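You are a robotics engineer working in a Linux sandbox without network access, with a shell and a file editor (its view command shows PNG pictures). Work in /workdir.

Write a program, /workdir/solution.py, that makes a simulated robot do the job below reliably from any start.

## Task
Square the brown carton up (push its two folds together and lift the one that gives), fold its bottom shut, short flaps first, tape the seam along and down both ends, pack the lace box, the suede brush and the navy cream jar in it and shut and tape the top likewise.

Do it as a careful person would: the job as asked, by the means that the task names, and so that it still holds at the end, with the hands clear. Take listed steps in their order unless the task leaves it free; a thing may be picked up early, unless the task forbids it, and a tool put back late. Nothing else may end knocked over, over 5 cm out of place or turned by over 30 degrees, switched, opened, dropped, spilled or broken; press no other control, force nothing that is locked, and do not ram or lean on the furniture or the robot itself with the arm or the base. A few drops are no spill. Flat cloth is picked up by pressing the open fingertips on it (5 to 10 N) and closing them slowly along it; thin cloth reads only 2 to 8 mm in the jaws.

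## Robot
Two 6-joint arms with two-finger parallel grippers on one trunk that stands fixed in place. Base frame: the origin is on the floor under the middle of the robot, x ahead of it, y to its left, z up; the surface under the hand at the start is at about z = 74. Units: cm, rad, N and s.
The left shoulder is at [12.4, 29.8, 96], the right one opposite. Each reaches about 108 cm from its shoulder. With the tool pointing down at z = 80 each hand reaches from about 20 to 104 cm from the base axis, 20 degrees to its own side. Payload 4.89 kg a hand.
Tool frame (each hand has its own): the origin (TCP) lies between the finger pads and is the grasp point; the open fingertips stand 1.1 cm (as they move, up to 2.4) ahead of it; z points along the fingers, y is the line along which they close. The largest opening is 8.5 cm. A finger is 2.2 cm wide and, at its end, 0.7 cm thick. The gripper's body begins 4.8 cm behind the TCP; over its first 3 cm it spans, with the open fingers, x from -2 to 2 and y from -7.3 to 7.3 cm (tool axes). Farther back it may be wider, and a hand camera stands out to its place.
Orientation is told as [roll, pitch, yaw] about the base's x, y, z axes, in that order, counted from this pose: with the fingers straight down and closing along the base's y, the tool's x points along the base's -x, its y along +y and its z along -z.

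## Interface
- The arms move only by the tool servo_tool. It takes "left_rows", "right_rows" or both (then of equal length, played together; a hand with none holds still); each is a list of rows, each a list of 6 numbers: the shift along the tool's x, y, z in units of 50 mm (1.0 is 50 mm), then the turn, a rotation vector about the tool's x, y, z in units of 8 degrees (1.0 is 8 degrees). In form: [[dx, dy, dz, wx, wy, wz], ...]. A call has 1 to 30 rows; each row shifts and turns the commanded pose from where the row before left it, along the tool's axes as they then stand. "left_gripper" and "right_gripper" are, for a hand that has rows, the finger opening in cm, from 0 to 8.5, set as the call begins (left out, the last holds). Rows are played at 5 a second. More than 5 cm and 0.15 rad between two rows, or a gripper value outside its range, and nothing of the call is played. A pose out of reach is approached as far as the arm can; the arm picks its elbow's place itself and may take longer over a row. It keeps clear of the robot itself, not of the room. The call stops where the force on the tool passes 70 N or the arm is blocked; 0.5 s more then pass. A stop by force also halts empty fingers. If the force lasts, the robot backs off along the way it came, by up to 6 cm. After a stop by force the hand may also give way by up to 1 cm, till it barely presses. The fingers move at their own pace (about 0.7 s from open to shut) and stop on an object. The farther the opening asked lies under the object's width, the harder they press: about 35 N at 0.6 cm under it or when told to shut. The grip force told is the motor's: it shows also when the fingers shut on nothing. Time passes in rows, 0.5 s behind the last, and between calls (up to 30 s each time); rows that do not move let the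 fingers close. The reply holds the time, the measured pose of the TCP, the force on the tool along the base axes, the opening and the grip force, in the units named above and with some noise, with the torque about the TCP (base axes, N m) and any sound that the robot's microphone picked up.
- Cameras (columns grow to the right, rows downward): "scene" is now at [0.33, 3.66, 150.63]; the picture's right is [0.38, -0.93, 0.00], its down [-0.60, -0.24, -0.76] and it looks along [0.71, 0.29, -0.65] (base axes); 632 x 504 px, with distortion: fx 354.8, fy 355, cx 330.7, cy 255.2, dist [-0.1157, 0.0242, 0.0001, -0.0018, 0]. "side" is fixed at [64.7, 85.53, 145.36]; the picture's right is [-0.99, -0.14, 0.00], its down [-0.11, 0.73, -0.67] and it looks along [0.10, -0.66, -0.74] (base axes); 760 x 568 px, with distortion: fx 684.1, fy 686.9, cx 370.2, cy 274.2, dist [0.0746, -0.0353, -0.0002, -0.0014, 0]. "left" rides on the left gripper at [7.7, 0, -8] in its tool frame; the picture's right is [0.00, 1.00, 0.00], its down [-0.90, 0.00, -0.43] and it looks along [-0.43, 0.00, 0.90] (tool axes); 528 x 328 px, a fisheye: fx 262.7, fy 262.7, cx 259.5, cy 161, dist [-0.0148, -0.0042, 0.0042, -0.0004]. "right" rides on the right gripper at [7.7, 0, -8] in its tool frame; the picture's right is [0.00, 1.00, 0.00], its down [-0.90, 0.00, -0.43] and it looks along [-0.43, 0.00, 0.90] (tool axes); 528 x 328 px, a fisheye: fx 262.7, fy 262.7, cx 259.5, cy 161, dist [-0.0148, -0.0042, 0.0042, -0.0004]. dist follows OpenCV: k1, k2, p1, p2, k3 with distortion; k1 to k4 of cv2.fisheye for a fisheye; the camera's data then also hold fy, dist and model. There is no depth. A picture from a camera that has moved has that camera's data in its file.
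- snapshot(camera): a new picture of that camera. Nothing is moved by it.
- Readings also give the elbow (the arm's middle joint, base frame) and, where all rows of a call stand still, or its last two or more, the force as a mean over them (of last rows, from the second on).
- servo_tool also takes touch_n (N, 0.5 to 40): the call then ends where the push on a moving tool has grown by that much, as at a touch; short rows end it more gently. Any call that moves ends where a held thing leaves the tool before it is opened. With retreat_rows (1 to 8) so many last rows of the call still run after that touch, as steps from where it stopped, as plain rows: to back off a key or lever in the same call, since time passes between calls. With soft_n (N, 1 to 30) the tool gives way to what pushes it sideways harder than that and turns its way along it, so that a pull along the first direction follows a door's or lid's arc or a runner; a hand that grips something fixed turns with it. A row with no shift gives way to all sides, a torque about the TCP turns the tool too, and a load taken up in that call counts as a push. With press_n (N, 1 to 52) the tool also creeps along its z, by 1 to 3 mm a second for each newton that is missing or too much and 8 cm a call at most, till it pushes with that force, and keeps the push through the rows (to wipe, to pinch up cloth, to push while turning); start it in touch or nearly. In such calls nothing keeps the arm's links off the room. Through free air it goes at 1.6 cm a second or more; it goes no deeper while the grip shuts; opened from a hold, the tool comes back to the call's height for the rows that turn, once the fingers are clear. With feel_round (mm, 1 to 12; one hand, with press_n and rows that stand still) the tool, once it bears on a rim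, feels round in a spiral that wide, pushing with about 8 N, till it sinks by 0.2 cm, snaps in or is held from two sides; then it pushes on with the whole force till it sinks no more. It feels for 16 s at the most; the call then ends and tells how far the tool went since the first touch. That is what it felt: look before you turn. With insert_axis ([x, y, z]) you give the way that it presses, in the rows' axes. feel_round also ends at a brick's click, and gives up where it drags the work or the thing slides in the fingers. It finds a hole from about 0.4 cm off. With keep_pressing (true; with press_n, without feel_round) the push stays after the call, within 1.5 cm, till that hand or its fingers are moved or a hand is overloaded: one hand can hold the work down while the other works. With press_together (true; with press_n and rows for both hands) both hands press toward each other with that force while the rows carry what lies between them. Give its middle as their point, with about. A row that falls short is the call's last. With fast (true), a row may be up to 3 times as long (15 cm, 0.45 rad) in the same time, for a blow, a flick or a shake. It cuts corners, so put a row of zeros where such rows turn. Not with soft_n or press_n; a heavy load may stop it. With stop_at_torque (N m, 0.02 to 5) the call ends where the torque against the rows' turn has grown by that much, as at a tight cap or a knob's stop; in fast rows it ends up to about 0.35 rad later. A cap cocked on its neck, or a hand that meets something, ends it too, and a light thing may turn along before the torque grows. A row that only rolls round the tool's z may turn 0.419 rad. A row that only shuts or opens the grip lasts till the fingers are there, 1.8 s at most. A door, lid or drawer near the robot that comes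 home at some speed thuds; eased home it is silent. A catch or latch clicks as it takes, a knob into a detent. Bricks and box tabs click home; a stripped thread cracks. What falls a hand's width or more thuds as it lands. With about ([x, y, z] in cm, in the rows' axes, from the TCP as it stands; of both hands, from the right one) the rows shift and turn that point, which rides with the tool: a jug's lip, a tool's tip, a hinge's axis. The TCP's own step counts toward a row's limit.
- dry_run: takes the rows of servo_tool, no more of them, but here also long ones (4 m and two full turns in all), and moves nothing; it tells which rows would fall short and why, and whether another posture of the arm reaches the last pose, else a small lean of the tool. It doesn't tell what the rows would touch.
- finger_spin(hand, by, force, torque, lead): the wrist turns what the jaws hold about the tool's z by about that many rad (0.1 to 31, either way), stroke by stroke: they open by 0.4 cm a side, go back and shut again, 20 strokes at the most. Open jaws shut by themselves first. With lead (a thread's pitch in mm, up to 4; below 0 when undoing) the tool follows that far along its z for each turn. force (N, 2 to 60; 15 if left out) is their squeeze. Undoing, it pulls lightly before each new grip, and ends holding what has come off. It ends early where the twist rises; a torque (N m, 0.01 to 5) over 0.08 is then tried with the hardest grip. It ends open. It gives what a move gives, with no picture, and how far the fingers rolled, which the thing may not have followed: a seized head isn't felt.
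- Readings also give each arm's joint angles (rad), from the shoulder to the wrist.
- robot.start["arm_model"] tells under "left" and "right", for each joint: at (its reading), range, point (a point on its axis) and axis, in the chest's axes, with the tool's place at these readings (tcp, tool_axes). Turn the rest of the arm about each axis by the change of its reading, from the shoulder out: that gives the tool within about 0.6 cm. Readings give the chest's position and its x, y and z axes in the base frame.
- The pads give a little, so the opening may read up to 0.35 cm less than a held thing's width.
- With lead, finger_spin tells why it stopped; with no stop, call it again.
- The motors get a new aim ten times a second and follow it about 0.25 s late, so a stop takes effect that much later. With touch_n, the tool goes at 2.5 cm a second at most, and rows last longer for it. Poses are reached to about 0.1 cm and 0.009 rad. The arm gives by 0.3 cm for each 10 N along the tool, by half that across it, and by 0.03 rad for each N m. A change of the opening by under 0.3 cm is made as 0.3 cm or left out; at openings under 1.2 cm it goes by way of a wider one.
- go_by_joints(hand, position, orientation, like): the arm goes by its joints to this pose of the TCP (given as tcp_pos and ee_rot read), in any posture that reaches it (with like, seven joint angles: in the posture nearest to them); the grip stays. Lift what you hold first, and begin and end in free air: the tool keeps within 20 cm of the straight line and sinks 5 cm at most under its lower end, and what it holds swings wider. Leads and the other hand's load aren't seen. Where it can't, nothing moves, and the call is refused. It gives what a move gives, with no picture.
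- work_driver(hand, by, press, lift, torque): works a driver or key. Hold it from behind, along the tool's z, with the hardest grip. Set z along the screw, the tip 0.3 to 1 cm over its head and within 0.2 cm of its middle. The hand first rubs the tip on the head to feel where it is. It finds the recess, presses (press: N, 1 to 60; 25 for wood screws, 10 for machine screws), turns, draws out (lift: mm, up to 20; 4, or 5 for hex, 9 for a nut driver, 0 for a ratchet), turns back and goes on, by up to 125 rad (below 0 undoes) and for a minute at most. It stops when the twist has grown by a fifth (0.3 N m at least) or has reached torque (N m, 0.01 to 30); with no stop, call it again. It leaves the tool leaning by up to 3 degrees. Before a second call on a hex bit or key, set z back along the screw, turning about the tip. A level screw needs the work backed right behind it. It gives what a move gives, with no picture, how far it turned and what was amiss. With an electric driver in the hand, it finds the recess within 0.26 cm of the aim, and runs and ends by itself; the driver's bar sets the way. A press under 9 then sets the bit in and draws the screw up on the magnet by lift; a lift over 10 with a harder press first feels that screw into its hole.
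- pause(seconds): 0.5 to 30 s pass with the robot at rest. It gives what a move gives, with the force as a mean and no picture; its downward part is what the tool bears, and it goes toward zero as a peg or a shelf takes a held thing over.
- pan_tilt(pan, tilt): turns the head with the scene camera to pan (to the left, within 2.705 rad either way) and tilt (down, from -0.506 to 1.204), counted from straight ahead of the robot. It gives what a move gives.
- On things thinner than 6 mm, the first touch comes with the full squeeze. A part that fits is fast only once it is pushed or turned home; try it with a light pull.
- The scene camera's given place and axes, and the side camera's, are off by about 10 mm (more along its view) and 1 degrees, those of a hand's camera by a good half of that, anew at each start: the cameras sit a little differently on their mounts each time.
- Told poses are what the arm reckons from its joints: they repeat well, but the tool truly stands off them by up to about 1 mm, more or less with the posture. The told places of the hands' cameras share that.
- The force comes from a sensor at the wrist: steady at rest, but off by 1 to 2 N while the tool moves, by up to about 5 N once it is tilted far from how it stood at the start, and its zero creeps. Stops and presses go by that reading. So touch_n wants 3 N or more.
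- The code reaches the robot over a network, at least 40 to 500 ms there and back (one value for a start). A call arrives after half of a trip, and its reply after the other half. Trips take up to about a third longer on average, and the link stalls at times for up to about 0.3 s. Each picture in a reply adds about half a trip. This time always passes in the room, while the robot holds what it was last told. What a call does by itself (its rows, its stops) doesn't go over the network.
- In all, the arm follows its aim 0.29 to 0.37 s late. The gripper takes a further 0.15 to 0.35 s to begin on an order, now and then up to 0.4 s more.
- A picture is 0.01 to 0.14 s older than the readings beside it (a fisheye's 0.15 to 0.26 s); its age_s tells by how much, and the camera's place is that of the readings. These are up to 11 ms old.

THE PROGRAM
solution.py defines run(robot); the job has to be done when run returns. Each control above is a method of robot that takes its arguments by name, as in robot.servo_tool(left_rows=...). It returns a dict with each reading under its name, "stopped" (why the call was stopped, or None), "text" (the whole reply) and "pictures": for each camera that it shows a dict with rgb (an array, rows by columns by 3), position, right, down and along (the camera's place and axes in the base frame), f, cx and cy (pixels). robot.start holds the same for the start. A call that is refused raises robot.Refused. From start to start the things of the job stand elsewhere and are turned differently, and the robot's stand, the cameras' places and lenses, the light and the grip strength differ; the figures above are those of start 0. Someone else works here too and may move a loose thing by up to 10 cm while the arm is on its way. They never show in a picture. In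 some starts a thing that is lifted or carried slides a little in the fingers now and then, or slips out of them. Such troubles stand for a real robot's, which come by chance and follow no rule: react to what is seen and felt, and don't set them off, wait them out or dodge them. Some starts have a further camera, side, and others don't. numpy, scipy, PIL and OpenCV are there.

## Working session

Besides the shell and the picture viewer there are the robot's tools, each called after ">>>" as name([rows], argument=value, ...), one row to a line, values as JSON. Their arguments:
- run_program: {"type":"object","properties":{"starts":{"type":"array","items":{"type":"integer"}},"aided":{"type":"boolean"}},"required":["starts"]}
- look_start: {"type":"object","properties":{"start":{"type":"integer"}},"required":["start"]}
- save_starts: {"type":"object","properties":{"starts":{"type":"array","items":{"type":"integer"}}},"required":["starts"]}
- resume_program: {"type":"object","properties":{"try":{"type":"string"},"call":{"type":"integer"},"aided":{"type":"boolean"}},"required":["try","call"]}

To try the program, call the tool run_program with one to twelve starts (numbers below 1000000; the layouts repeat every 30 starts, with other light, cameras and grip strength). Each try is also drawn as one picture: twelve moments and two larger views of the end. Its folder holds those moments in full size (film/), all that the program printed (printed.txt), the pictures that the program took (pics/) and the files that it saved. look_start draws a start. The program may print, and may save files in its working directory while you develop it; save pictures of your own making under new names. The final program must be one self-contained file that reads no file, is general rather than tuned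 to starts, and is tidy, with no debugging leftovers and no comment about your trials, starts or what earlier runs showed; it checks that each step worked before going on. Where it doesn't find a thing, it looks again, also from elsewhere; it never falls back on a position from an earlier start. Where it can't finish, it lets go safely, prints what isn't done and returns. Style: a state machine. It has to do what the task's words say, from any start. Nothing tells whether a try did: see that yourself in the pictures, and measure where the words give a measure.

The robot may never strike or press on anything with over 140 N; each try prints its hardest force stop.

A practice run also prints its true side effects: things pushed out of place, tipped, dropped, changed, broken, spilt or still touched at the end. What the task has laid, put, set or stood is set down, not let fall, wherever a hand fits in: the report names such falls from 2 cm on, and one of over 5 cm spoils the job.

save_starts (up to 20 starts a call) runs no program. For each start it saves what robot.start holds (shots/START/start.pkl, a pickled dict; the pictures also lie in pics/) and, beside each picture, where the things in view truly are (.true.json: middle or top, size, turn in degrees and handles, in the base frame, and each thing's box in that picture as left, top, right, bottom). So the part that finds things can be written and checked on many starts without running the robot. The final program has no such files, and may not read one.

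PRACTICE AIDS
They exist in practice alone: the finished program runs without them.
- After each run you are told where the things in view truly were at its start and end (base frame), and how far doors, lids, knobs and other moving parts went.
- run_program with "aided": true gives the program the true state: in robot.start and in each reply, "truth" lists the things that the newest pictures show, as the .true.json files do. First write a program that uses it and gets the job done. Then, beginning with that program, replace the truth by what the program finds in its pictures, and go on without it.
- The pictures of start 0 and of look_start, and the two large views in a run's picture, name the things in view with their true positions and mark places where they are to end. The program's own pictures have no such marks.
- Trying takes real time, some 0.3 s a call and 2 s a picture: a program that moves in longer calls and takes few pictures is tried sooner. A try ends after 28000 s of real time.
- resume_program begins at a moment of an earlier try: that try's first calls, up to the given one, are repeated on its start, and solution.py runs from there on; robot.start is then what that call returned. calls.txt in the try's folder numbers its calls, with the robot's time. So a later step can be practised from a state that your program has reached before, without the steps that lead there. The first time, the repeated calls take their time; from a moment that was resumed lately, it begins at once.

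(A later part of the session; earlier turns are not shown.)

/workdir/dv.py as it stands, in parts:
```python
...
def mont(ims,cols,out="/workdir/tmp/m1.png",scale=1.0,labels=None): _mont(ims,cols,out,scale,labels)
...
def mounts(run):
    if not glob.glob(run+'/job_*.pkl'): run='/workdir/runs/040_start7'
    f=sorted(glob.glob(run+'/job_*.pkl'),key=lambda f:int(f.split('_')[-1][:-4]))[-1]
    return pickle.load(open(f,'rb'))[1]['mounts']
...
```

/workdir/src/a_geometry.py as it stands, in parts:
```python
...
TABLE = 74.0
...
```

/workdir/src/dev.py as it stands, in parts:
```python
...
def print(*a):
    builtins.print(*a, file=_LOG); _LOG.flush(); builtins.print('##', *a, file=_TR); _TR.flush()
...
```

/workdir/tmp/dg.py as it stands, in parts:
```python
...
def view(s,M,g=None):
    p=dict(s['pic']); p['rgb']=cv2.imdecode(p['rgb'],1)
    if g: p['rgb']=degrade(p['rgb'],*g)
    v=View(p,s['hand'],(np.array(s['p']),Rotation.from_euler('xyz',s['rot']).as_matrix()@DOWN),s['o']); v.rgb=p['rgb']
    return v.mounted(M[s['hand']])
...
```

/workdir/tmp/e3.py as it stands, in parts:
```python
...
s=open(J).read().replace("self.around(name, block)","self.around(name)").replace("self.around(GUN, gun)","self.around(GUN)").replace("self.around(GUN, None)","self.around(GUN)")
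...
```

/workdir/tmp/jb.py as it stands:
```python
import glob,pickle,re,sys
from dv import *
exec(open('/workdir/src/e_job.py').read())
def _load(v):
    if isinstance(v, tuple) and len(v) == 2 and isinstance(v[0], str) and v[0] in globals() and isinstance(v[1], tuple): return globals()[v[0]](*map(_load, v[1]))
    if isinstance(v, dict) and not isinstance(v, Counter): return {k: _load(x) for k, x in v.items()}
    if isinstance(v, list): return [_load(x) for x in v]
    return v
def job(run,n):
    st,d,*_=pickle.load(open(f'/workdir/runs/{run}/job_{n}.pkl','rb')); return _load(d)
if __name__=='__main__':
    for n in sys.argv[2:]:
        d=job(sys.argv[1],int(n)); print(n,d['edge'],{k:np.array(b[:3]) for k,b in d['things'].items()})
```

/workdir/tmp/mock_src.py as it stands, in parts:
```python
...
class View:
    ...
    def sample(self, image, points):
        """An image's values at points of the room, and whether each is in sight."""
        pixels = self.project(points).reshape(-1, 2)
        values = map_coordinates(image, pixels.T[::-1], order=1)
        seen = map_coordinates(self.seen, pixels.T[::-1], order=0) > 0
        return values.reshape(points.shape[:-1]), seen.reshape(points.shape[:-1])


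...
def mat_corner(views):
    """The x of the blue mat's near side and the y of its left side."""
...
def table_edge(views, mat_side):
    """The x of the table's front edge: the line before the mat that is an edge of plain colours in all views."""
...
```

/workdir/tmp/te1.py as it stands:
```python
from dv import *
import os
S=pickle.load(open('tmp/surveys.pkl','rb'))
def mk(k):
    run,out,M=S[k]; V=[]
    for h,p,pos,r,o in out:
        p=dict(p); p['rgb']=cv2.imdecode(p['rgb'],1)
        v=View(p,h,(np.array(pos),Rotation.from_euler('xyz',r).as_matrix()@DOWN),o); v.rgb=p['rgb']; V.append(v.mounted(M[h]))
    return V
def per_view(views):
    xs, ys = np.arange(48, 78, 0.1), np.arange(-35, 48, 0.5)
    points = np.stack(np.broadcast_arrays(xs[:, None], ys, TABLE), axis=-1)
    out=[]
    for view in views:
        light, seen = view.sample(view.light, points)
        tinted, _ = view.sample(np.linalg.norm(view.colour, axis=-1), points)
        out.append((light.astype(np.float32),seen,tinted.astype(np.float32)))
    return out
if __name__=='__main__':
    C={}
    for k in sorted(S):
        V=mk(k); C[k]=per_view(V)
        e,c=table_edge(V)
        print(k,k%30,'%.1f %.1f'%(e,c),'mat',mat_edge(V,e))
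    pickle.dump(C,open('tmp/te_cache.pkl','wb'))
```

View /workdir/runs/066_start184/film.png

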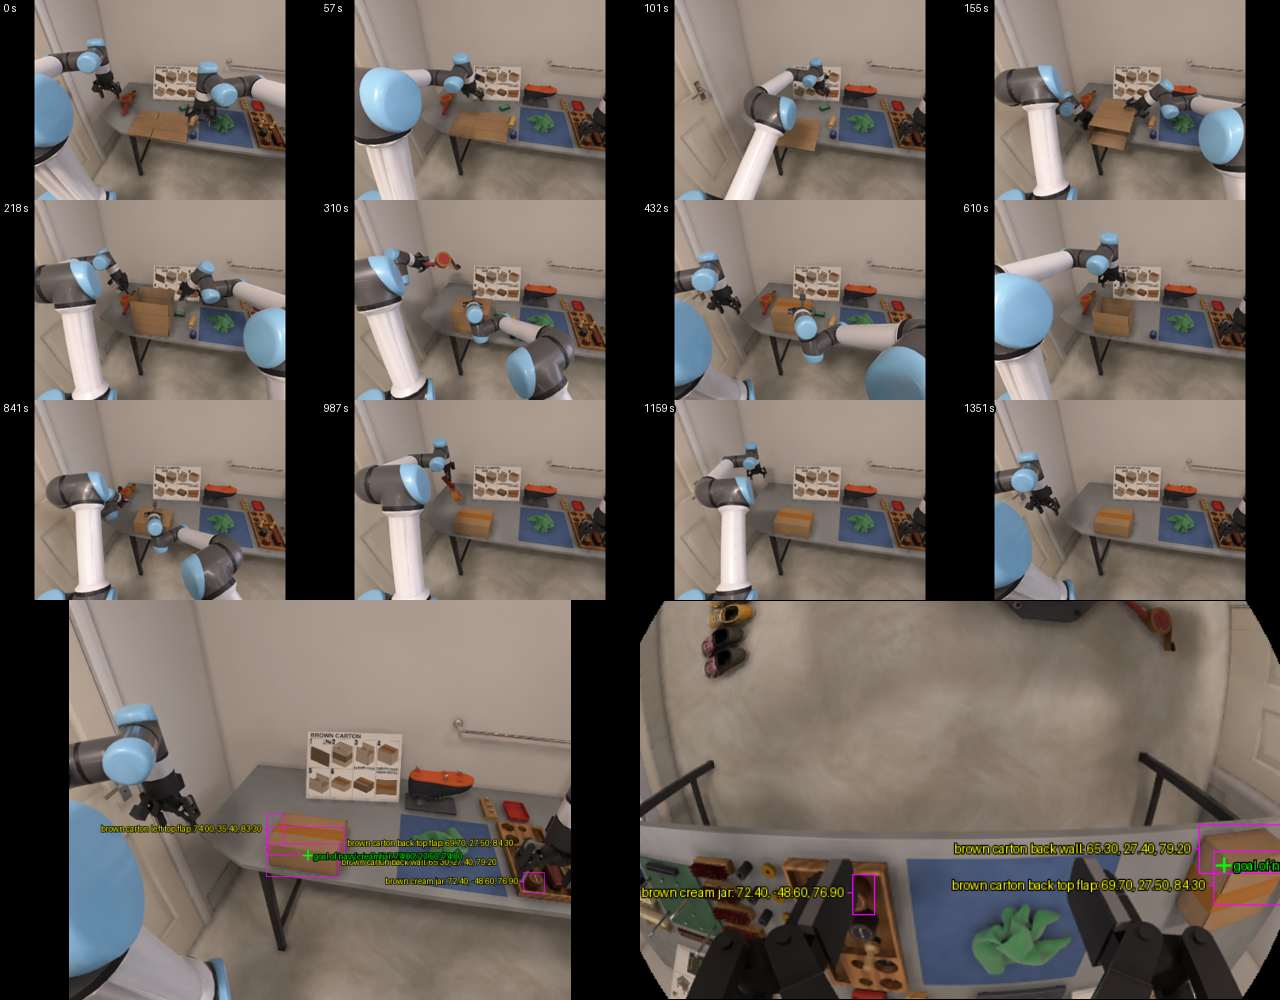

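```bash
cd /workdir && awk '$1>=286 && $1<=294 || $1>=346 && $1<=366' runs/066_start184/trace.txt | cut -c1-330; ls runs/066_start184/pics | sed -n '30,60p' | tr '\n' ' '; python3 tmp/jb.py 066_start184 350 352 363
```

```text
286 t795 recover:1838>put_back:1278>travel:361 30 L(77.3,56.5,106.0) F(1.3,-0.2,-2.6) o2.2 R(74.8,28.3,86.4) F(1.9,-3.0,12.2) o0.0 
287 t798 recover:1838>put_back:1278>travel:361 13 L(85.8,56.4,84.1) F(1.0,0.2,-2.0) o2.2 R(74.8,28.3,86.4) F(1.7,-2.8,12.3) o0.0 
288 watch_gun:1511>picture:884>picture:365 PIC left 
289 t800 put_back:1281>put:1267>travel:361 2 L(85.9,56.5,82.8) F(1.3,0.0,-2.3) o2.2 R(74.8,28.3,86.4) F(2.3,-2.3,12.2) o0.0 
290 t803 recover:1838>put_back:1281>put:1268 15 L(85.8,56.4,77.7) F(0.8,0.2,-0.4) o2.2 R(74.8,28.3,86.6) F(0.5,-1.1,6.8) o0.0 STOP stopped in row 13 (left hand): the force on the tool changed by as muc
291 t805 put_back:1281>put:1272>grip:256 1 L(85.8,56.4,77.7) F(0.9,0.1,1.2) o6.0 R(74.8,28.3,86.6) F(0.3,-1.1,7.1) o0.0 
292 t806 recover:1838>put_back:1281>put:1273 3 L(85.9,56.5,82.7) F(0.8,0.1,1.3) o6.0 R(74.8,28.3,86.6) F(0.9,-0.7,7.0) o0.0 
293 t809 look_at:958>look:902>travel:361 9 L(85.0,58.7,101.9) F(0.0,0.0,0.5) o8.5 R(74.8,28.3,86.7) F(0.6,-0.9,7.6) o0.0 
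294 look:903>picture:884>picture:365 PIC left 
346 t928 tape:1578>roll:1554>press:275 4 L(73.6,57.3,99.6) F(1.8,4.6,-3.7) o2.2 R(67.1,26.8,86.4) F(0.3,-2.1,12.0) o0.0 
347 t930 tape:1578>roll:1552 5 L(73.6,57.3,97.3) F(1.2,5.3,-2.8) o2.2 R(67.1,26.7,86.4) F(0.2,-2.6,12.0) o0.0  heard: rip
348 t932 tape:1578>roll:1552 6 L(73.6,57.3,94.9) F(1.7,4.1,-3.0) o2.2 R(67.1,26.7,86.4) F(0.0,-2.5,12.1) o0.0  heard: rip, snap, rip
349 t934 tape:1578>roll:1554>press:275 4 L(73.6,57.1,94.9) F(2.0,5.8,-2.8) o2.2 R(67.1,26.7,86.4) F(0.1,-2.9,11.8) o0.0 
350 t936 tape:1584 7 L(73.6,57.9,102.5) F(1.3,-0.6,-3.9) o2.2 R(67.1,26.7,86.4) F(0.7,-2.9,11.7) o0.0 
351 t944 return_gun:1590>put_back:1278>travel:361 30 L(76.0,56.1,104.9) F(0.6,0.5,-3.2) o2.2 R(67.1,26.7,86.4) F(0.0,-2.3,11.8) o0.0  heard: snap
352 t947 return_gun:1590>put_back:1278>travel:361 10 L(86.0,56.1,83.9) F(0.1,0.5,1.1) o0.0 STOP stopped in row 10 (left hand): the held thing left the tool; the comma stopped in row 10 (left hand): the held thing left the tool; the commanded pose is now the measured one
353 t954 return_gun:1592>park:987>travel:361 28 L(46.1,52.0,106.0) F(-0.2,-0.3,0.0) o8.5 R(67.1,26.7,86.4) F(0.8,-1.4,4.2) o0.0 
354 t956 return_gun:1593>release_flaps:1474 9 R(59.0,18.7,94.0) F(0.8,-1.7,1.6) o0.0 
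355 t963 look_at:957>park:987>travel:361 29 R(46.0,-32.0,106.1) F(1.0,-0.5,-0.2) o8.5 
356 t969 look_at:958>look:902>travel:361 25 L(89.7,53.0,101.7) F(-0.7,0.2,0.3) o8.5 
357 look:903>picture:884>picture:365 PIC left 
358 t974 swing_gun:1666>take_handle:1624>travel:361 6 L(86.0,46.0,84.9) F(-0.8,0.4,0.5) o4.2 
359 t978 return_gun:1605>swing_gun:1666>take_handle:1625 16 L(86.1,45.9,77.0) F(-1.0,0.4,0.5) o4.2 
360 t980 swing_gun:1666>take_handle:1627>grip:256 1 L(86.1,45.9,77.0) F(-0.2,0.2,0.9) o2.2 
361 t987 return_gun:1605>swing_gun:1667 30 L(86.2,47.9,105.7) F(0.1,0.0,-3.8) o2.2 
362 t994 return_gun:1605>swing_gun:1667 30 L(83.7,51.4,104.6) F(0.5,-0.2,-3.5) o2.2 
363 t1001 return_gun:1605>swing_gun:1667 30 L(61.5,52.2,91.5) F(0.6,0.3,0.3) o0.0 STOP stopped in row 30 (left hand): the held thing left the tool; the comma stopped in row 30 (left hand): the held thing left the tool; the commanded pose is now the measured one
364 t1008 return_gun:1592>park:987>travel:361 30 L(47.4,52.4,104.9) F(-0.4,-0.5,-0.2) o8.5  heard: thud, thud
365 t1009 return_gun:1592>park:987>travel:361 3 L(46.0,52.0,106.0) F(-0.5,-0.8,0.1) o8.5 
366 t1015 look_at:958>look:902>travel:361 22 L(67.7,45.6,101.9) F(-1.0,0.2,0.8) o8.5 
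054_left.png 065_left.json 065_left.png 068_left.json 068_left.png 087_left.json 087_left.png 089_left.json 089_left.png 102_left.json 102_left.png 113_left.json 113_left.png 132_left.json 132_left.png 134_left.json 134_left.png 137_left.json 137_left.png 141_left.json 141_left.png 146_left.json 146_left.png 151_left.json 151_left.png 192_left.json 192_left.png 198_left.json 198_left.png 201_left.json 201_left.png 350 63.79999999999998 {'lace box': array([77.04, 31.4 ,  1.39]), 'suede brush': array([76.71, 25.5 ,  0.58]), 'navy cream jar': array([68.85, 29.16, 85.48]), 'tape gun': array([94.55, 59.41,  8.06])}
352 63.79999999999998 {'lace box': array([77.04, 31.4 ,  1.39]), 'suede brush': array([76.71, 25.5 ,  0.58]), 'navy cream jar': array([68.85, 29.16, 85.48]), 'tape gun': array([98.03, 56.07,  8.06])}
363 63.79999999999998 {'lace box': array([77.04, 31.4 ,  1.39]), 'suede brush': array([76.71, 25.5 ,  0.58]), 'navy cream jar': array([68.85, 29.16, 85.48]), 'tape gun': array([73.52, 52.2 , 33.43])}
```

```bash
cd /workdir && cat > tmp/v184.py <<'EOF'
import sys; sys.path.insert(0,'tmp')
from dg import *
run='runs/066_start184'; M=mounts(run); R=raw(run)
ims=[np.ascontiguousarray(view(s,M).rgb[...,::-1]) for s in R if s['n'] in (288,294,357,367)]
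fs=sorted(glob.glob(run+'/film/*')); print(fs)
f=cv2.imread(fs[9]); print(f.shape)
ims.append(cv2.resize(f[20:348,0:528],(528,328)))
ims.append(np.ascontiguousarray(view([s for s in R if s['hand']=='left'][1],M).rgb[...,::-1]))
mont(ims,3)
EOF
PYTHONPATH=.:$PYTHONPATH python3 tmp/v184.py; grep -n "^36[0-3]" runs/066_start184/calls.txt | cut -c1-300
```

```text
['runs/066_start184/film/00_0s.png', 'runs/066_start184/film/01_57s.png', 'runs/066_start184/film/02_101s.png', 'runs/066_start184/film/03_155s.png', 'runs/066_start184/film/04_218s.png', 'runs/066_start184/film/05_310s.png', 'runs/066_start184/film/06_432s.png', 'runs/066_start184/film/07_610s.png', 'runs/066_start184/film/08_841s.png', 'runs/066_start184/film/09_987s.png', 'runs/066_start184/film/10_1159s.png', 'runs/066_start184/film/11_1351s.png']
(400, 640, 3)
360:360 980.4 s servo_tool
361:361 987.3 s servo_tool
362:362 994.3 s servo_tool
363:363 1001.0 s servo_tool
```

View /workdir/tmp/m1.png

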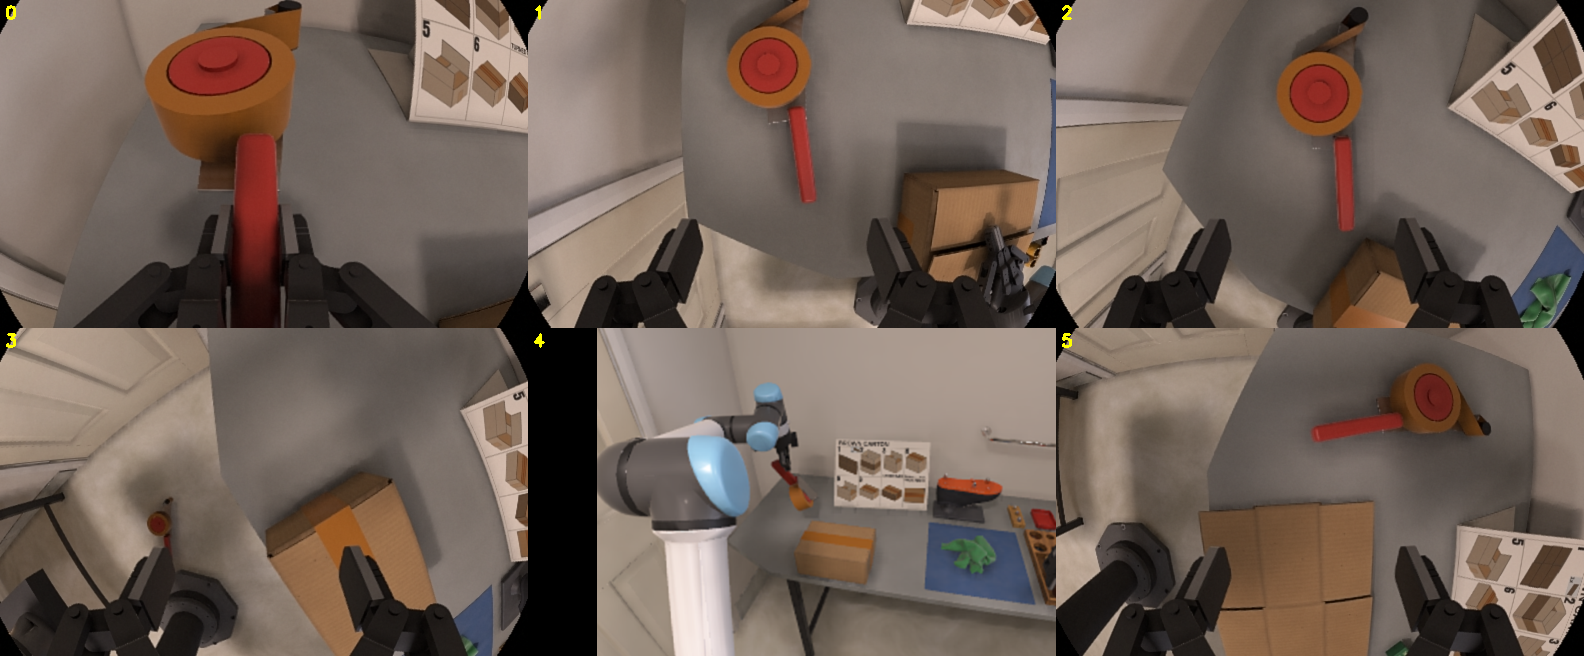

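```bash
cd /workdir && cat > tmp/tb1.py <<'EOF'
import sys; sys.path.insert(0,'tmp')
from te1 import *
ims=[]
for k in (0,1,7,2,6,4):
    V=mk(k); ms,mat=mat_corner(V); e=table_edge(V,ms)
    xs,ys=e+np.arange(70,-10,-0.2),mat+np.arange(105,0,-0.2)
    P=np.stack(np.broadcast_arrays(xs[:,None],ys,TABLE),axis=-1)
    v=V[4]
    im=np.dstack([v.sample(v.rgb[...,c].astype(np.float32),P)[0] for c in (2,1,0)]).astype(np.uint8).copy()
    for x in range(0,70,10): cv2.line(im,(0,int((70-x)*5)),(525,int((70-x)*5)),(0,255,0),1); cv2.putText(im,str(x),(2,int((70-x)*5)-2),0,0.4,(0,255,255))
    for y in range(10,105,10): cv2.line(im,(int((105-y)*5),0),(int((105-y)*5),400),(0,255,0),1); cv2.putText(im,str(y),(int((105-y)*5)+2,395),0,0.4,(0,255,255))
    ims.append(im); print(k,e,mat)
mont(ims,3)
EOF
PYTHONPATH=.:$PYTHONPATH python3 tmp/tb1.py; sed -n 1,167p src/a_geometry.py; ls tmp/*gun* tmp/g*.py 2>/dev/null; grep -l "swing_gun" tmp/*.py *.py
```

```text
0 58.79999999999998 0.5
1 63.69999999999999 -4.5
7 68.69999999999999 -4.5
2 63.69999999999999 -4.5
6 58.69999999999999 -4.5
4 63.69999999999999 -4.5
"""Squares up the brown carton, shuts and tapes its bottom, packs it and shuts and tapes its top.

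Lengths are in cm and angles in degrees unless they are joint angles. A pose is (position, axes).
"""
import itertools
import math
import re
from collections import Counter, namedtuple
from contextlib import suppress

import cv2
import numpy as np
from scipy.ndimage import map_coordinates
from scipy.optimize import least_squares
from scipy.spatial.transform import Rotation

EX, EY, EZ = np.eye(3)
DOWN = np.diag([-1.0, 1.0, -1.0])
SIDE = {'left': 1, 'right': -1}
OTHER = {'left': 'right', 'right': 'left'}
TABLE = 74.0


class Trouble(Exception):
    """A step did not work; the job goes on in the state `then`, or else with the same step."""

    def __init__(self, why, then=None):
        super().__init__(why)
        self.then = then


# ---------------------------------------------------------------- geometry

def vec(*values):
    return np.array(values, float)


def unit(v):
    return np.asarray(v, float) / np.linalg.norm(v)


def rot(axis, angle):
    return cv2.Rodrigues(unit(axis) * math.radians(angle))[0]


def cos(angle):
    return math.cos(math.radians(angle))


def sin(angle):
    return math.sin(math.radians(angle))


def wrap(angle, period=360):
    return (angle + period / 2) % period - period / 2


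def shifted(pose, *shift):
    return pose[0] + vec(*shift), pose[1]


def backed(pose, distance):
    return pose[0] - distance * pose[1][:, 2], pose[1]


class Block(namedtuple('Block', 'x y yaw length width height')):
    """A cuboid that stands on the table; its length lies along x at yaw 0."""

    def at(self, x=0.0, y=0.0, z=0.0):
        """The point at x, y in the block's own axes, z above the table."""
        return vec(self.x, self.y, TABLE) + rot(EZ, self.yaw) @ vec(x, y, z)

    def distance(self, points):
        local = (points - self.at(z=self.height / 2)) @ rot(EZ, self.yaw)
        out = np.abs(local) - vec(self.length, self.width, self.height) / 2
        return np.linalg.norm(np.maximum(out, 0), axis=-1) + np.minimum(out.max(-1), 0)

    def corners(self):
        return np.array([self.at(a * self.length / 2, b * self.width / 2)[:2]
                         for a, b in ((1, 1), (-1, 1), (-1, -1), (1, -1))])

    def gap(self, other):
        """How far two footprints are apart at least; below 0 where they overlap."""
        axes = np.hstack([rot(EZ, block.yaw)[:2, :2] for block in (self, other)])
        a, b = self.corners() @ axes, other.corners() @ axes
        return np.maximum(a.min(0) - b.max(0), b.min(0) - a.max(0)).max()


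def region(x0, x1, y0, y1, height=1.0):
    return Block((x0 + x1) / 2, (y0 + y1) / 2, 0.0, x1 - x0, y1 - y0, height)


TABLETOP = region(0, 200, -90, 90, 0)


# ---------------------------------------------------------------- arms

SHOULDER = vec(6.0, 42.0, 96.0)
UPPER_ARM, FOREARM, WRIST_OFFSET, WRIST, TOOL = 42.5, 39.2, 13.4, 10.0, 24.2


def ahead(opening):
    """How far the fingertips stand ahead of the TCP."""
    return float(np.interp(opening, [0, 3, 6, 8.5], [2.4, 2.35, 1.9, 1.1]))


def joints(hand, poses, spare=0.3):
    """Azimuth, shoulder, elbow, and the tool's pitch, roll and spin for each pose; NaN out of reach."""
    side = SIDE[hand]
    axes = np.array([pose[1] for pose in poses])
    wrist = np.array([pose[0] for pose in poses]) - TOOL * axes[:, :, 2] - SHOULDER * (1, side, 1)
    radius = np.maximum(np.hypot(wrist[:, 0], wrist[:, 1]), WRIST_OFFSET)
    azimuth = np.arctan2(wrist[:, 1], wrist[:, 0]) + side * np.arcsin(WRIST_OFFSET / radius)
    m = Rotation.from_rotvec(-azimuth[:, None] * EZ).as_matrix() @ axes @ DOWN
    pitch, spin = np.arctan2(m[:, 0, 2], m[:, 2, 2]), np.arctan2(m[:, 1, 0], m[:, 1, 1])
    roll = -np.arcsin(np.clip(m[:, 1, 2], -1, 1))
    out = np.sqrt(radius ** 2 - WRIST_OFFSET ** 2) - WRIST * np.cos(pitch)
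    up = wrist[:, 2] + WRIST * np.sin(pitch)
    span = np.hypot(out, up)
    elbow = np.arccos(np.clip((span ** 2 - UPPER_ARM ** 2 - FOREARM ** 2) / (2 * UPPER_ARM * FOREARM), -1, 1))
    shoulder = np.arctan2(out, up) - np.arctan2(FOREARM * np.sin(elbow), UPPER_ARM + FOREARM * np.cos(elbow))
    q = np.column_stack([azimuth, shoulder, elbow, pitch, roll, spin])
    if spare is not None:
        q[(span > UPPER_ARM + FOREARM - spare) | (elbow > 2.7) | (shoulder + elbow - pitch > 4.7)
          | (np.abs(roll) > 1.37) | (np.abs(spin) > 3.02)] = np.nan
    return q


def reachable(hand, poses, spare=0.3):
    return not np.isnan(joints(hand, poses, spare)).any()


def links(hand, q):
    """For rows of joint angles: the TCP, the tool's axes and a chain of points along the arm."""
    side = SIDE[hand]
    out = np.column_stack([np.cos(q[:, 0]), np.sin(q[:, 0]), np.zeros(len(q))])
    inward = -side * np.cross(EZ, out)

    def along(angle):
        return np.sin(angle)[:, None] * out + np.cos(angle)[:, None] * EZ

    elbow = SHOULDER * (1, side, 1) + UPPER_ARM * along(q[:, 1])
    first = elbow + FOREARM * along(q[:, 1] + q[:, 2])
    second = first + WRIST_OFFSET * inward
    third = second + WRIST * along(q[:, 3] + math.pi / 2)
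    axes = (Rotation.from_rotvec(q[:, :1] * EZ) * Rotation.from_euler('YXZ', q[:, 3:])).as_matrix() @ DOWN
    chain = np.stack([elbow + WRIST_OFFSET * inward, elbow, first, second, third], axis=1)
    return third + TOOL * axes[:, :, 2], axes, chain


def hand_balls(opening):
    """Balls (x, y, z, radius in the tool's axes) that fill the hand."""
    tip, pad, knuckle = ahead(opening), opening / 2, 4.8 + opening / 8.5
    finger = [(x, pad + 0.35, tip - back, 0.45) for x in (-0.7, 0.7) for back in (0.4, 1.8, 3.2)]
    finger += [(0, pad + 1.3, tip - 4.9, 1.3), (0, knuckle, -5.8, 1.5), (0, knuckle, -7.8, 1.5), (0, 2, -7, 2)]
    body = [(0, 0, -back, 3.9) for back in (11, 14, 18, 22, 26)]
    body += [(8.1, 0, -9.6, 1.9), (5, 0, -12, 1.2), (-4.0, 0, -9.7, 1.7), (-4.0, 0, -11.2, 1.7)]
    return np.array(finger + [(x, -y, z, r) for x, y, z, r in finger] + body)


def arm_balls(hand, q, tool_balls):
    """Centres (one set for each row of joint angles) and radii of balls that fill the arm and its load."""
    tcp, axes, chain = links(hand, q)
    steps = vec(0, 0.5, 1, 1.2, 1.4, 1.6, 1.8, 2, 2.5, 3, 3.5, 4)
    weights = np.maximum(1 - np.abs(steps[:, None] - np.arange(5)), 0)
    tool = tcp[:, None] + tool_balls[:, :3] @ axes.transpose(0, 2, 1)
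    return np.concatenate([tool, weights @ chain], axis=1), np.r_[tool_balls[:, 3], np.where(steps < 1.1, 7.0, 4.8)]
tmp/g1.py
tmp/g2.py
tmp/g3.py
tmp/g4.py
tmp/g5.py
tmp/gs.py
tmp/e2.py
tmp/e4.py
tmp/mg.py
tmp/mock_src.py
solution.py
```

View /workdir/tmp/m1.png

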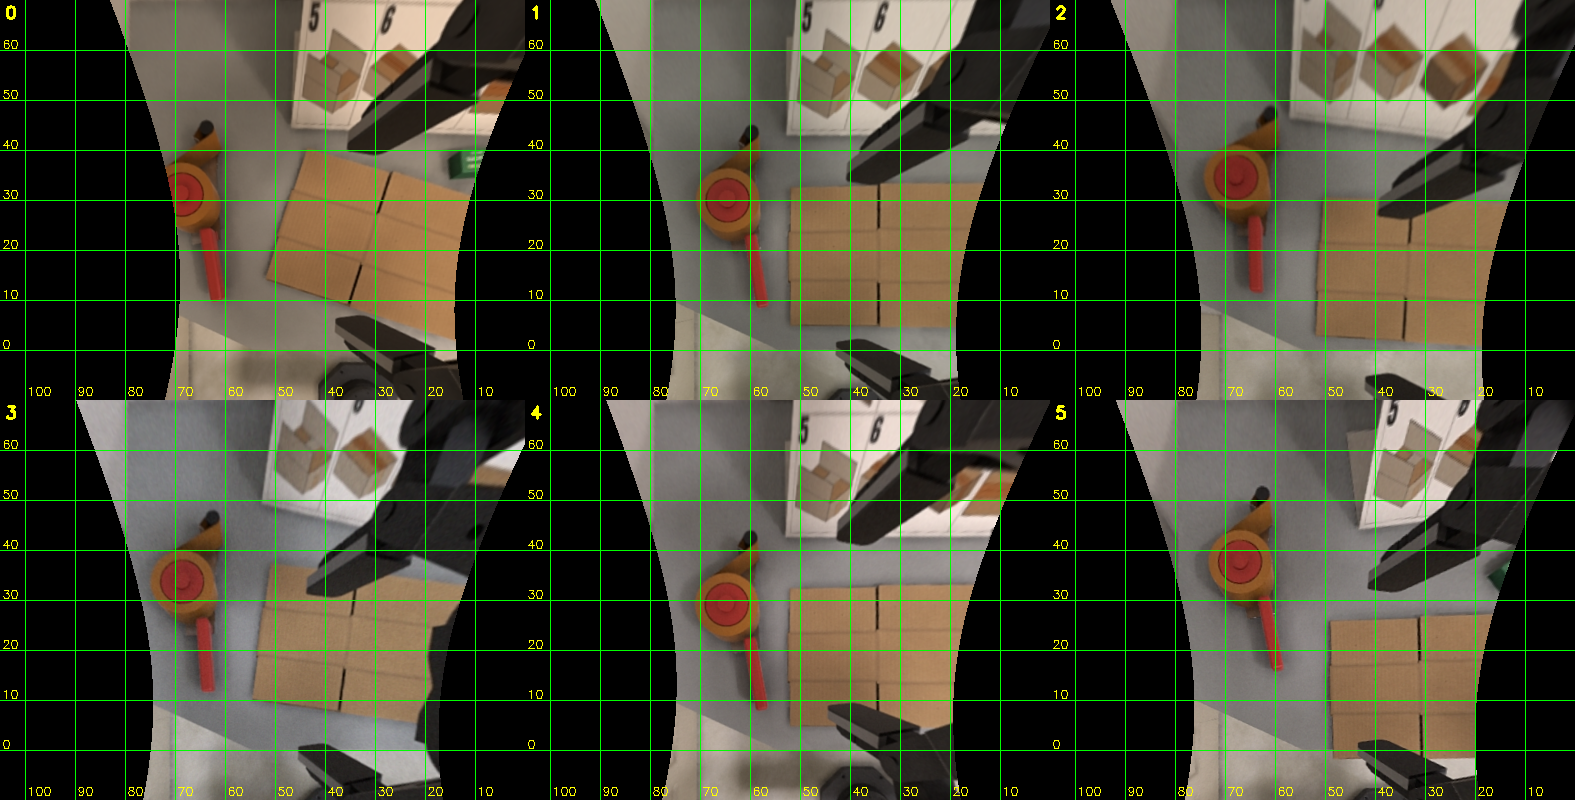

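```bash
cd /workdir && cat tmp/mg.py; cat mock.py; cat src/dev.py
```

```text
import sys; sys.argv=['x']; __name__='m'
exec(open('/workdir/mock.py').read())
ES=pickle.load(open('/workdir/tmp/edges.pkl','rb'))
import itertools
C=((24,-16,72,0),(24,-16,72,1),(24.4,34.4,281,0),(37,51,268,1),(35,58,196,1),(17,-9,93,2),(27,30,-90,2),(20,60,-90,1),(10,-5,200,0),(16,-18,158,1),(24,-7,105,0),(18,-8,128,1),(10,1,77,1),(30,66,150,0),(24.9,45.3,10,2),(24,55,38,2))
for k in map(int,os.environ['K'].split(',')):
  E,mat=ES[k]
  for x,y,yaw,side in [C[int(i,16)] for i in os.environ.get("CS","0123456789abcd")]:
    m,job=make(k,E,mat); job.set_carton('bottom shut',*job.station); job.carton=job.carton._replace(height=24.7)
    for n,p in zip(ITEMS,((25,10,90),(34,5,0),(7,-2,0))): job.things[n]=job.things[n]._replace(x=E+p[0],y=p[1],yaw=p[2])
    job.gun_home=job.things[GUN]; job.things[GUN]=Block(E+x,y,yaw,*[UPRIGHT,OVERTURNED,ON_EDGE][side].size); job.lies[GUN]=[UPRIGHT,OVERTURNED,ON_EDGE][side]
    job.fallen.add(GUN); seq=[]; t=time.time()
    for nm,lie in (('swing_gun',0),('topple_gun',1),('carry_gun',None),('pull',None)):
        def wr(*a,f=getattr(job,nm),nm=nm,lie=lie):
            r=f(*a)
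            if r:
                seq.append(nm[:5])
                if lie is not None: job.lies[GUN]=FALLEN_GUN[lie]
            return r
        setattr(job,nm,wr)
    def th(h,p,f=job.take_handle):
        seq.append(h[0]); f(h,p)
        if sys._getframe(1).f_code.co_name=='swing_gun': job.rig.held[h]=job.rig.held[h]._replace(balls=np.zeros((1,4)))
    job.take_handle=th
    try:
        for _ in range(9):
            if job.return_gun()!='return_gun': seq.append('OK'); break
            seq.append('(%.0f,%.0f,%.0f)'%job.things[GUN][:3])
    except Trouble as e: seq.append('TROUBLE '+str(e))
    W={}
    for key,v in m.warn.items():
        if not key[0].startswith(("tape gun","table","furn2")): W[key[0]]=min(v,W.get(key[0],9))
    print(k,E,(x,y,yaw,side),' '.join(seq),'%.0fs'%(time.time()-t),W or '')
# kinematic mock: python3 mock.py [layouts] [stop state]
import sys,re,time,traceback,pickle
src=''.join(open(f'/workdir/src/{f}.py').read() for f in ('a_geometry','b_robot','c_vision','d_things','e_job'))
IGN=['not between','has not opened','not in the fingers','no longer where','no tape comes','meets something on its way','no tape on']
def sub(m):
    return 'pass #' if any(k in m.group(0) for k in IGN) else m.group(0)
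src=re.sub(r"raise Trouble\(.*",sub,src).replace('while squeeze() < 8 and','while False and').replace('if squeeze() < 8:','if False:')
open('/workdir/tmp/mock_src.py','w').write(src)
exec(compile(src,'/workdir/tmp/mock_src.py','exec'))
np.set_printoptions(precision=1,suppress=True,linewidth=170)
import truth as TR
class Mock:
    class Refused(Exception): pass
    def __init__(s):
        s.p={'left':(vec(44.5,46.9,100.7),DOWN),'right':(vec(60,-8,98.6),DOWN)}; s.o=dict(left=8.5,right=8.5); s.start=s.reply(); s.n=0; s.rows=0; s.warn={}
    def reply(s):
        r=dict(text='',stopped=None)
        for h in SIDE:
            r[h+'_tcp_pos']=s.p[h][0]; r[h+'_ee_rot']=Rotation.from_matrix(s.p[h][1]@DOWN.T).as_euler('xyz'); r[h+'_contact_force']=[0,0,0]; r[h+'_opening']=s.o[h]
        return r
    def w(s,what,val):
        who='>'.join('%s:%d'%(f.name,f.lineno) for f in traceback.extract_stack() if 'mock_src' in f.filename and f.name not in('work','play','move'))
        k=(what,s.job.end,who); s.warn[k]=min(s.warn.get(k,99),round(float(val),1))
    def servo_tool(s,**kw):
        s.n+=1; n=max(len(kw.get(h+'_rows',[])) for h in SIDE); s.rows+=n
        for h in SIDE: s.o[h]=kw.get(h+'_gripper',s.o[h])
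        for i in range(n):
            for h in SIDE:
                if h+'_rows' in kw:
                    r=np.array(kw[h+'_rows'][i]); p,R=s.p[h]
                    if np.linalg.norm(r[:3])>1 or np.linalg.norm(r[3:])*8>8.59: s.w('long row',0)
                    s.p[h]=p+R@r[:3]*5,R@Rotation.from_rotvec(r[3:]*8,degrees=True).as_matrix()
                    if not reachable(h,[s.p[h]],0):
                        q=joints(h,[s.p[h]],None)[0]; s.w('reach %s %s'%(h,'spin' if abs(q[5])>3.02 else 'roll' if abs(q[4])>1.37 else 'elbow' if q[2]>2.7 else 'span'),0)
            B={h:arm_balls(h,joints(h,[s.p[h]],None),s.job.rig.balls(h,s.o[h])) for h in SIDE}
            d=(np.linalg.norm(B['left'][0][0][:,None]-B['right'][0][0],axis=-1)-B['left'][1][:,None]-B['right'][1]).min()
            if d<1: s.w('arms',d)
            for h in SIDE:
                if h+'_rows' not in kw: continue
                c,r=B[h][0][0],B[h][1]
                for j,b in enumerate(s.job.furniture):
                    d=(b.distance(c)-r).min()
                    if d<(0.3 if j<4 else 4): s.w('furn%d '%j+h,d)
                for nm,b in s.job.things.items():
                    if nm in [x.name for x in s.job.rig.held.values() if x]: continue
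                    d=min((x.distance(c)-r).min() for x in (gun_blocks(b) if nm==GUN else [b]))
                    if d<0.2 and not any(f.name in('pick','put','pull','grasp_gun') for f in traceback.extract_stack()): s.w(nm+' '+h,d)
                big=r>1.9
                d=(region(s.job.edge,200,-90,90,0).distance(c[big])-r[big]).min()
                if d<0.3 and not s.job.rig.held[h]: s.w('table '+h,d)
                if s.job.carton is not None:
                    d=(s.job.carton.distance(c[r>3])-r[r>3]).min()
                    if d<0.3: s.w('carton '+h,d)
        return s.reply()
class FV:
    def likeness(s,t): return 0
    def sample(s,a,p): return np.ones(len(p)),np.ones(len(p),bool)

class FV0(FV):
    def sample(s,a,p): return np.zeros(len(p)),np.ones(len(p),bool)
def layout(k):
    T=TR.truth(k); c,a=TR.flat(T)
    if np.isnan(a): c,a=(82,28),0
    return T,c,a
def make(k,E,mat=None,gun=None):
    T,c,a=layout(k); m=Mock(); job=m.job=Job(m)
    mat=1 if mat is None else mat
    job.edge=edge=E
    job.furniture=surroundings(E,mat)
    job.set_carton('flat',*c,a)
    for n in ITEMS: job.things[n]=Block(*T[n]['centre'][:2],T[n]['yaw'],*ITEMS[n].lies[0].size); job.lies[n]=ITEMS[n].lies[0]
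    g=T.get('red tape gun'); job.things[GUN]=Block(*(g['centre'][:2] if g else gun or (E+24,max(58,c[1]+30.5))),g['yaw'] if g else 10,30.7,12.5,5.8)
    job.station=work_place(E,mat); job.lies[GUN]=GUN_LIE; job.latest=FV0()
    job.picture=lambda h:FV()
    def sight(*st):
        job.look('left',job.carton.at(z=STANCES[st[0]][2]),28+8*(st[0]=='flat'),180,0,job.carton.yaw + vec(-20, 0, 20, 160, 200)); job.view=FV(); return job.carton
    job.sight_carton=sight
    def find(n):
        b=job.things[n]
        if job.inside(b): job.look('left',job.carton.at(z=job.carton.height),21,180,0); return b
        h='right' if b.y<-8 else 'left'
        if not job.holding_flaps: job.park(OTHER[h])
        job.look(h,b.at(-4*(n==GUN),0,b.height),32 if n==GUN else 25,180,0); return b
    job.find=find; job.recognise=lambda *a: False
    return m,job
Rig.lost=lambda s,h:False
import os
SL=float(os.environ.get('SL',0))
def slide(*a): return np.zeros(3),rot(EY,SL+1e-9)
def refine(v,s,p,*a): return Fit(*p,1)
Rig.press=lambda s,h,d,f,r,zero=None: np.zeros(3)
def edge_of(k):
    T=TR.truth(k)
    return T
if __name__=='__main__':
    ks=[int(x) for x in sys.argv[1].split(',')] if sys.argv[1]!='all' else range(30)
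    stop=sys.argv[2] if len(sys.argv)>2 else None
    ES=pickle.load(open('/workdir/tmp/edges.pkl','rb'))
    for k in ks:
        E,mat=ES[k]; m,job=make(k,E,mat); t=time.time(); state='align'; seq=[]
        for nm in ('relocate','pull'):
            def wr(n,*a,f=getattr(job,nm),nm=nm):
                t0=time.time(); r=f(n,*a); seq.append('%s(%s)%s%s[%.0fs]'%(nm[:3],n.split()[-1],'' if r else '-',np.array(job.things[n][:3]) if r else '',time.time()-t0)); return r
            setattr(job,nm,wr)
        try:
            while state and state!=stop and len(seq)<40:
                if state not in('gather',) : seq.append(state[:3])
                state=getattr(job,state)()
        except Trouble as e: seq.append('TROUBLE '+str(e))
        print(k,'E',E,'st',job.station,' '.join(seq),'calls',m.n,'rows',m.rows,'%.0fs'%(time.time()-t))
        for key,v in m.warn.items(): print('     ',*key,v)


# ================= dev hooks
import builtins, pickle, os, sys, json, time, traceback
_LOG = open('log.txt', 'w'); _TR = open('trace.txt', 'w')
def print(*a):
    builtins.print(*a, file=_LOG); _LOG.flush(); builtins.print('##', *a, file=_TR); _TR.flush()
def note(*a):
    builtins.print('   #', *a, file=_TR); _TR.flush()
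np.set_printoptions(precision=2, suppress=True, linewidth=200)
STATES = globals().get('STATES') or 'survey review align gather square stand short_flaps long_flaps take_gun tape return_gun inspect lay_over set_upright pack finish'.split()
CFG = json.load(open('/workdir/tmp/cfg.json'))
def _f(v, n=1): return '(' + ','.join('%.*f' % (n, x) for x in v) + ')'
class Spy:
    def __init__(s, robot, n=0):
        s.r = robot; s.start = robot.start; s.Refused = robot.Refused; s.n = n; s.last = robot.start; s.truth = {}; s.shots = open('shots.pkl', 'wb'); s.state = ''
    def brief(s):
        out = []
        for k, t in s.truth.items():
            if 'now' in t: out.append(''.join(w[0] for w in k.split()[2:]) + '%.0f' % t['now'])
        return ' '.join(sorted(out))
    def __getattr__(s, name):
        f = getattr(s.r, name)
        def call(**kw):
            st = [fr for fr in traceback.extract_stack()[:-1] if fr.name not in ('play', 'move', 'work', 'run', 'wrapped') and 'solution' in fr.filename]
            who = '>'.join('%s:%d' % (fr.name, fr.lineno) for fr in st[-3:])
            rep = f(**kw); s.n += 1
            tr = rep.get('truth')
            if tr:
                if isinstance(tr, dict): tr = tr.get('things', tr)
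                for t in tr: s.truth[t['name']] = t
            if name == 'snapshot':
                h = kw['camera']; p = dict(rep['pictures'][h]); p['rgb'] = cv2.imencode('.png', np.asarray(p['rgb']))[1]
                pickle.dump(dict(pic=p, hand=h, n=s.n, truth=tr, state=s.state, who=who, **({'p': s.last[h + '_tcp_pos'], 'rot': s.last[h + '_ee_rot'], 'o': s.last[h + '_opening']} if h in SIDE else {})), s.shots); s.shots.flush()
                builtins.print(s.n, who, 'PIC', h, s.brief(), *['%s%s%.0f/%s' % (t['name'].split()[-1], _f(t.get('centre', t.get('top'))), t['yaw'], t.get('tilt', '')) for t in tr or [] if t['name'] in (*ITEMS, 'red tape gun', 'brown carton inside')], file=_TR)
            else:
                s.last = rep
                hs = [h for h in SIDE if h + '_rows' in kw]; hs += [h for h in SIDE if h not in hs and np.linalg.norm(rep[h + '_contact_force']) > 4]
                txt = ' '.join('%s%s F%s o%.1f' % (h[0].upper(), _f(rep[h + '_tcp_pos']), _f(rep[h + '_contact_force']), rep[h + '_opening']) for h in hs)
                extra = [l for l in rep['text'].split('\n') if 'heard' in l or 'as far as' in l or 'left the' in l]
                builtins.print(s.n, 't%.0f' % rep.get('clock', 0), who, len(kw.get(hs[0] + '_rows', [])) if hs else name, txt, ('STOP ' + str(rep['stopped'])[:70]) if rep['stopped'] else '', *extra, file=_TR)
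            _TR.flush()
            return rep
        return call
def _dump(job, state, spy):
    d = {k: v for k, v in job.__dict__.items() if k not in ('rig', 'view', 'gun_view', 'latest') and not callable(v)}
    def plain(v):
        if isinstance(v, Block): return ('Block', tuple(v))
        if isinstance(v, dict) and not isinstance(v, Counter): return {k: plain(x) for k, x in v.items()}
        if isinstance(v, list): return [plain(x) for x in v]
        if isinstance(v, tuple) and hasattr(v, '_fields'): return (type(v).__name__, tuple(map(plain, v)))
        return v
    pickle.dump((state, plain(d), job.rig.aim, plain(job.rig.held), {k: v for k, v in spy.last.items() if k not in ('pictures', 'truth')}), open('job_%d.pkl' % spy.n, 'wb'))
def _load(v):
    if isinstance(v, tuple) and len(v) == 2 and isinstance(v[0], str) and v[0] in globals() and isinstance(v[1], tuple): return globals()[v[0]](*map(_load, v[1]))
    if isinstance(v, dict) and not isinstance(v, Counter): return {k: _load(x) for k, x in v.items()}
    if isinstance(v, list): return [_load(x) for x in v]
    return v
class _Stop(Exception): pass
def run(robot):
    resumed = bool(CFG['try']) and robot.start['clock'] > 0
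    spy = Spy(robot, CFG['call'] if resumed else 0)
    state = 'survey'
    if resumed:
        state, d, aim, load, last = pickle.load(open('/workdir/runs/%s/job_%d.pkl' % (CFG['try'], CFG['call']), 'rb'))
        spy.start = spy.last = last
    job = Job(spy)
    if resumed:
        job.__dict__.update(_load(d)); job.lies = {n: GUN_LIE if n == GUN else ITEMS[n].lies[0] for n in job.things}; job.rig.held = _load(load); job.rig.aim = aim; state = CFG.get('state') or state
    for name in STATES:
        def wrapped(fn=getattr(job, name), name=name):
            _dump(job, name, spy); spy.state = name
            print('[%d t%.0f cpu%.0f] %s' % (spy.n, spy.last.get('clock', 0), time.process_time(), name), job.stance, _f(job.carton[:3]) if job.carton else '', spy.brief())
            if name + ':' + job.end == CFG.get('stop') or name == CFG.get('stop'): raise _Stop
            return fn()
        setattr(job, name, wrapped)
    try:
        work(job, state)
    except _Stop:
        pass
    except Exception:
        print(traceback.format_exc())
    print('[%d t%.0f] end' % (spy.n, spy.last.get('clock', 0)), spy.brief())
```

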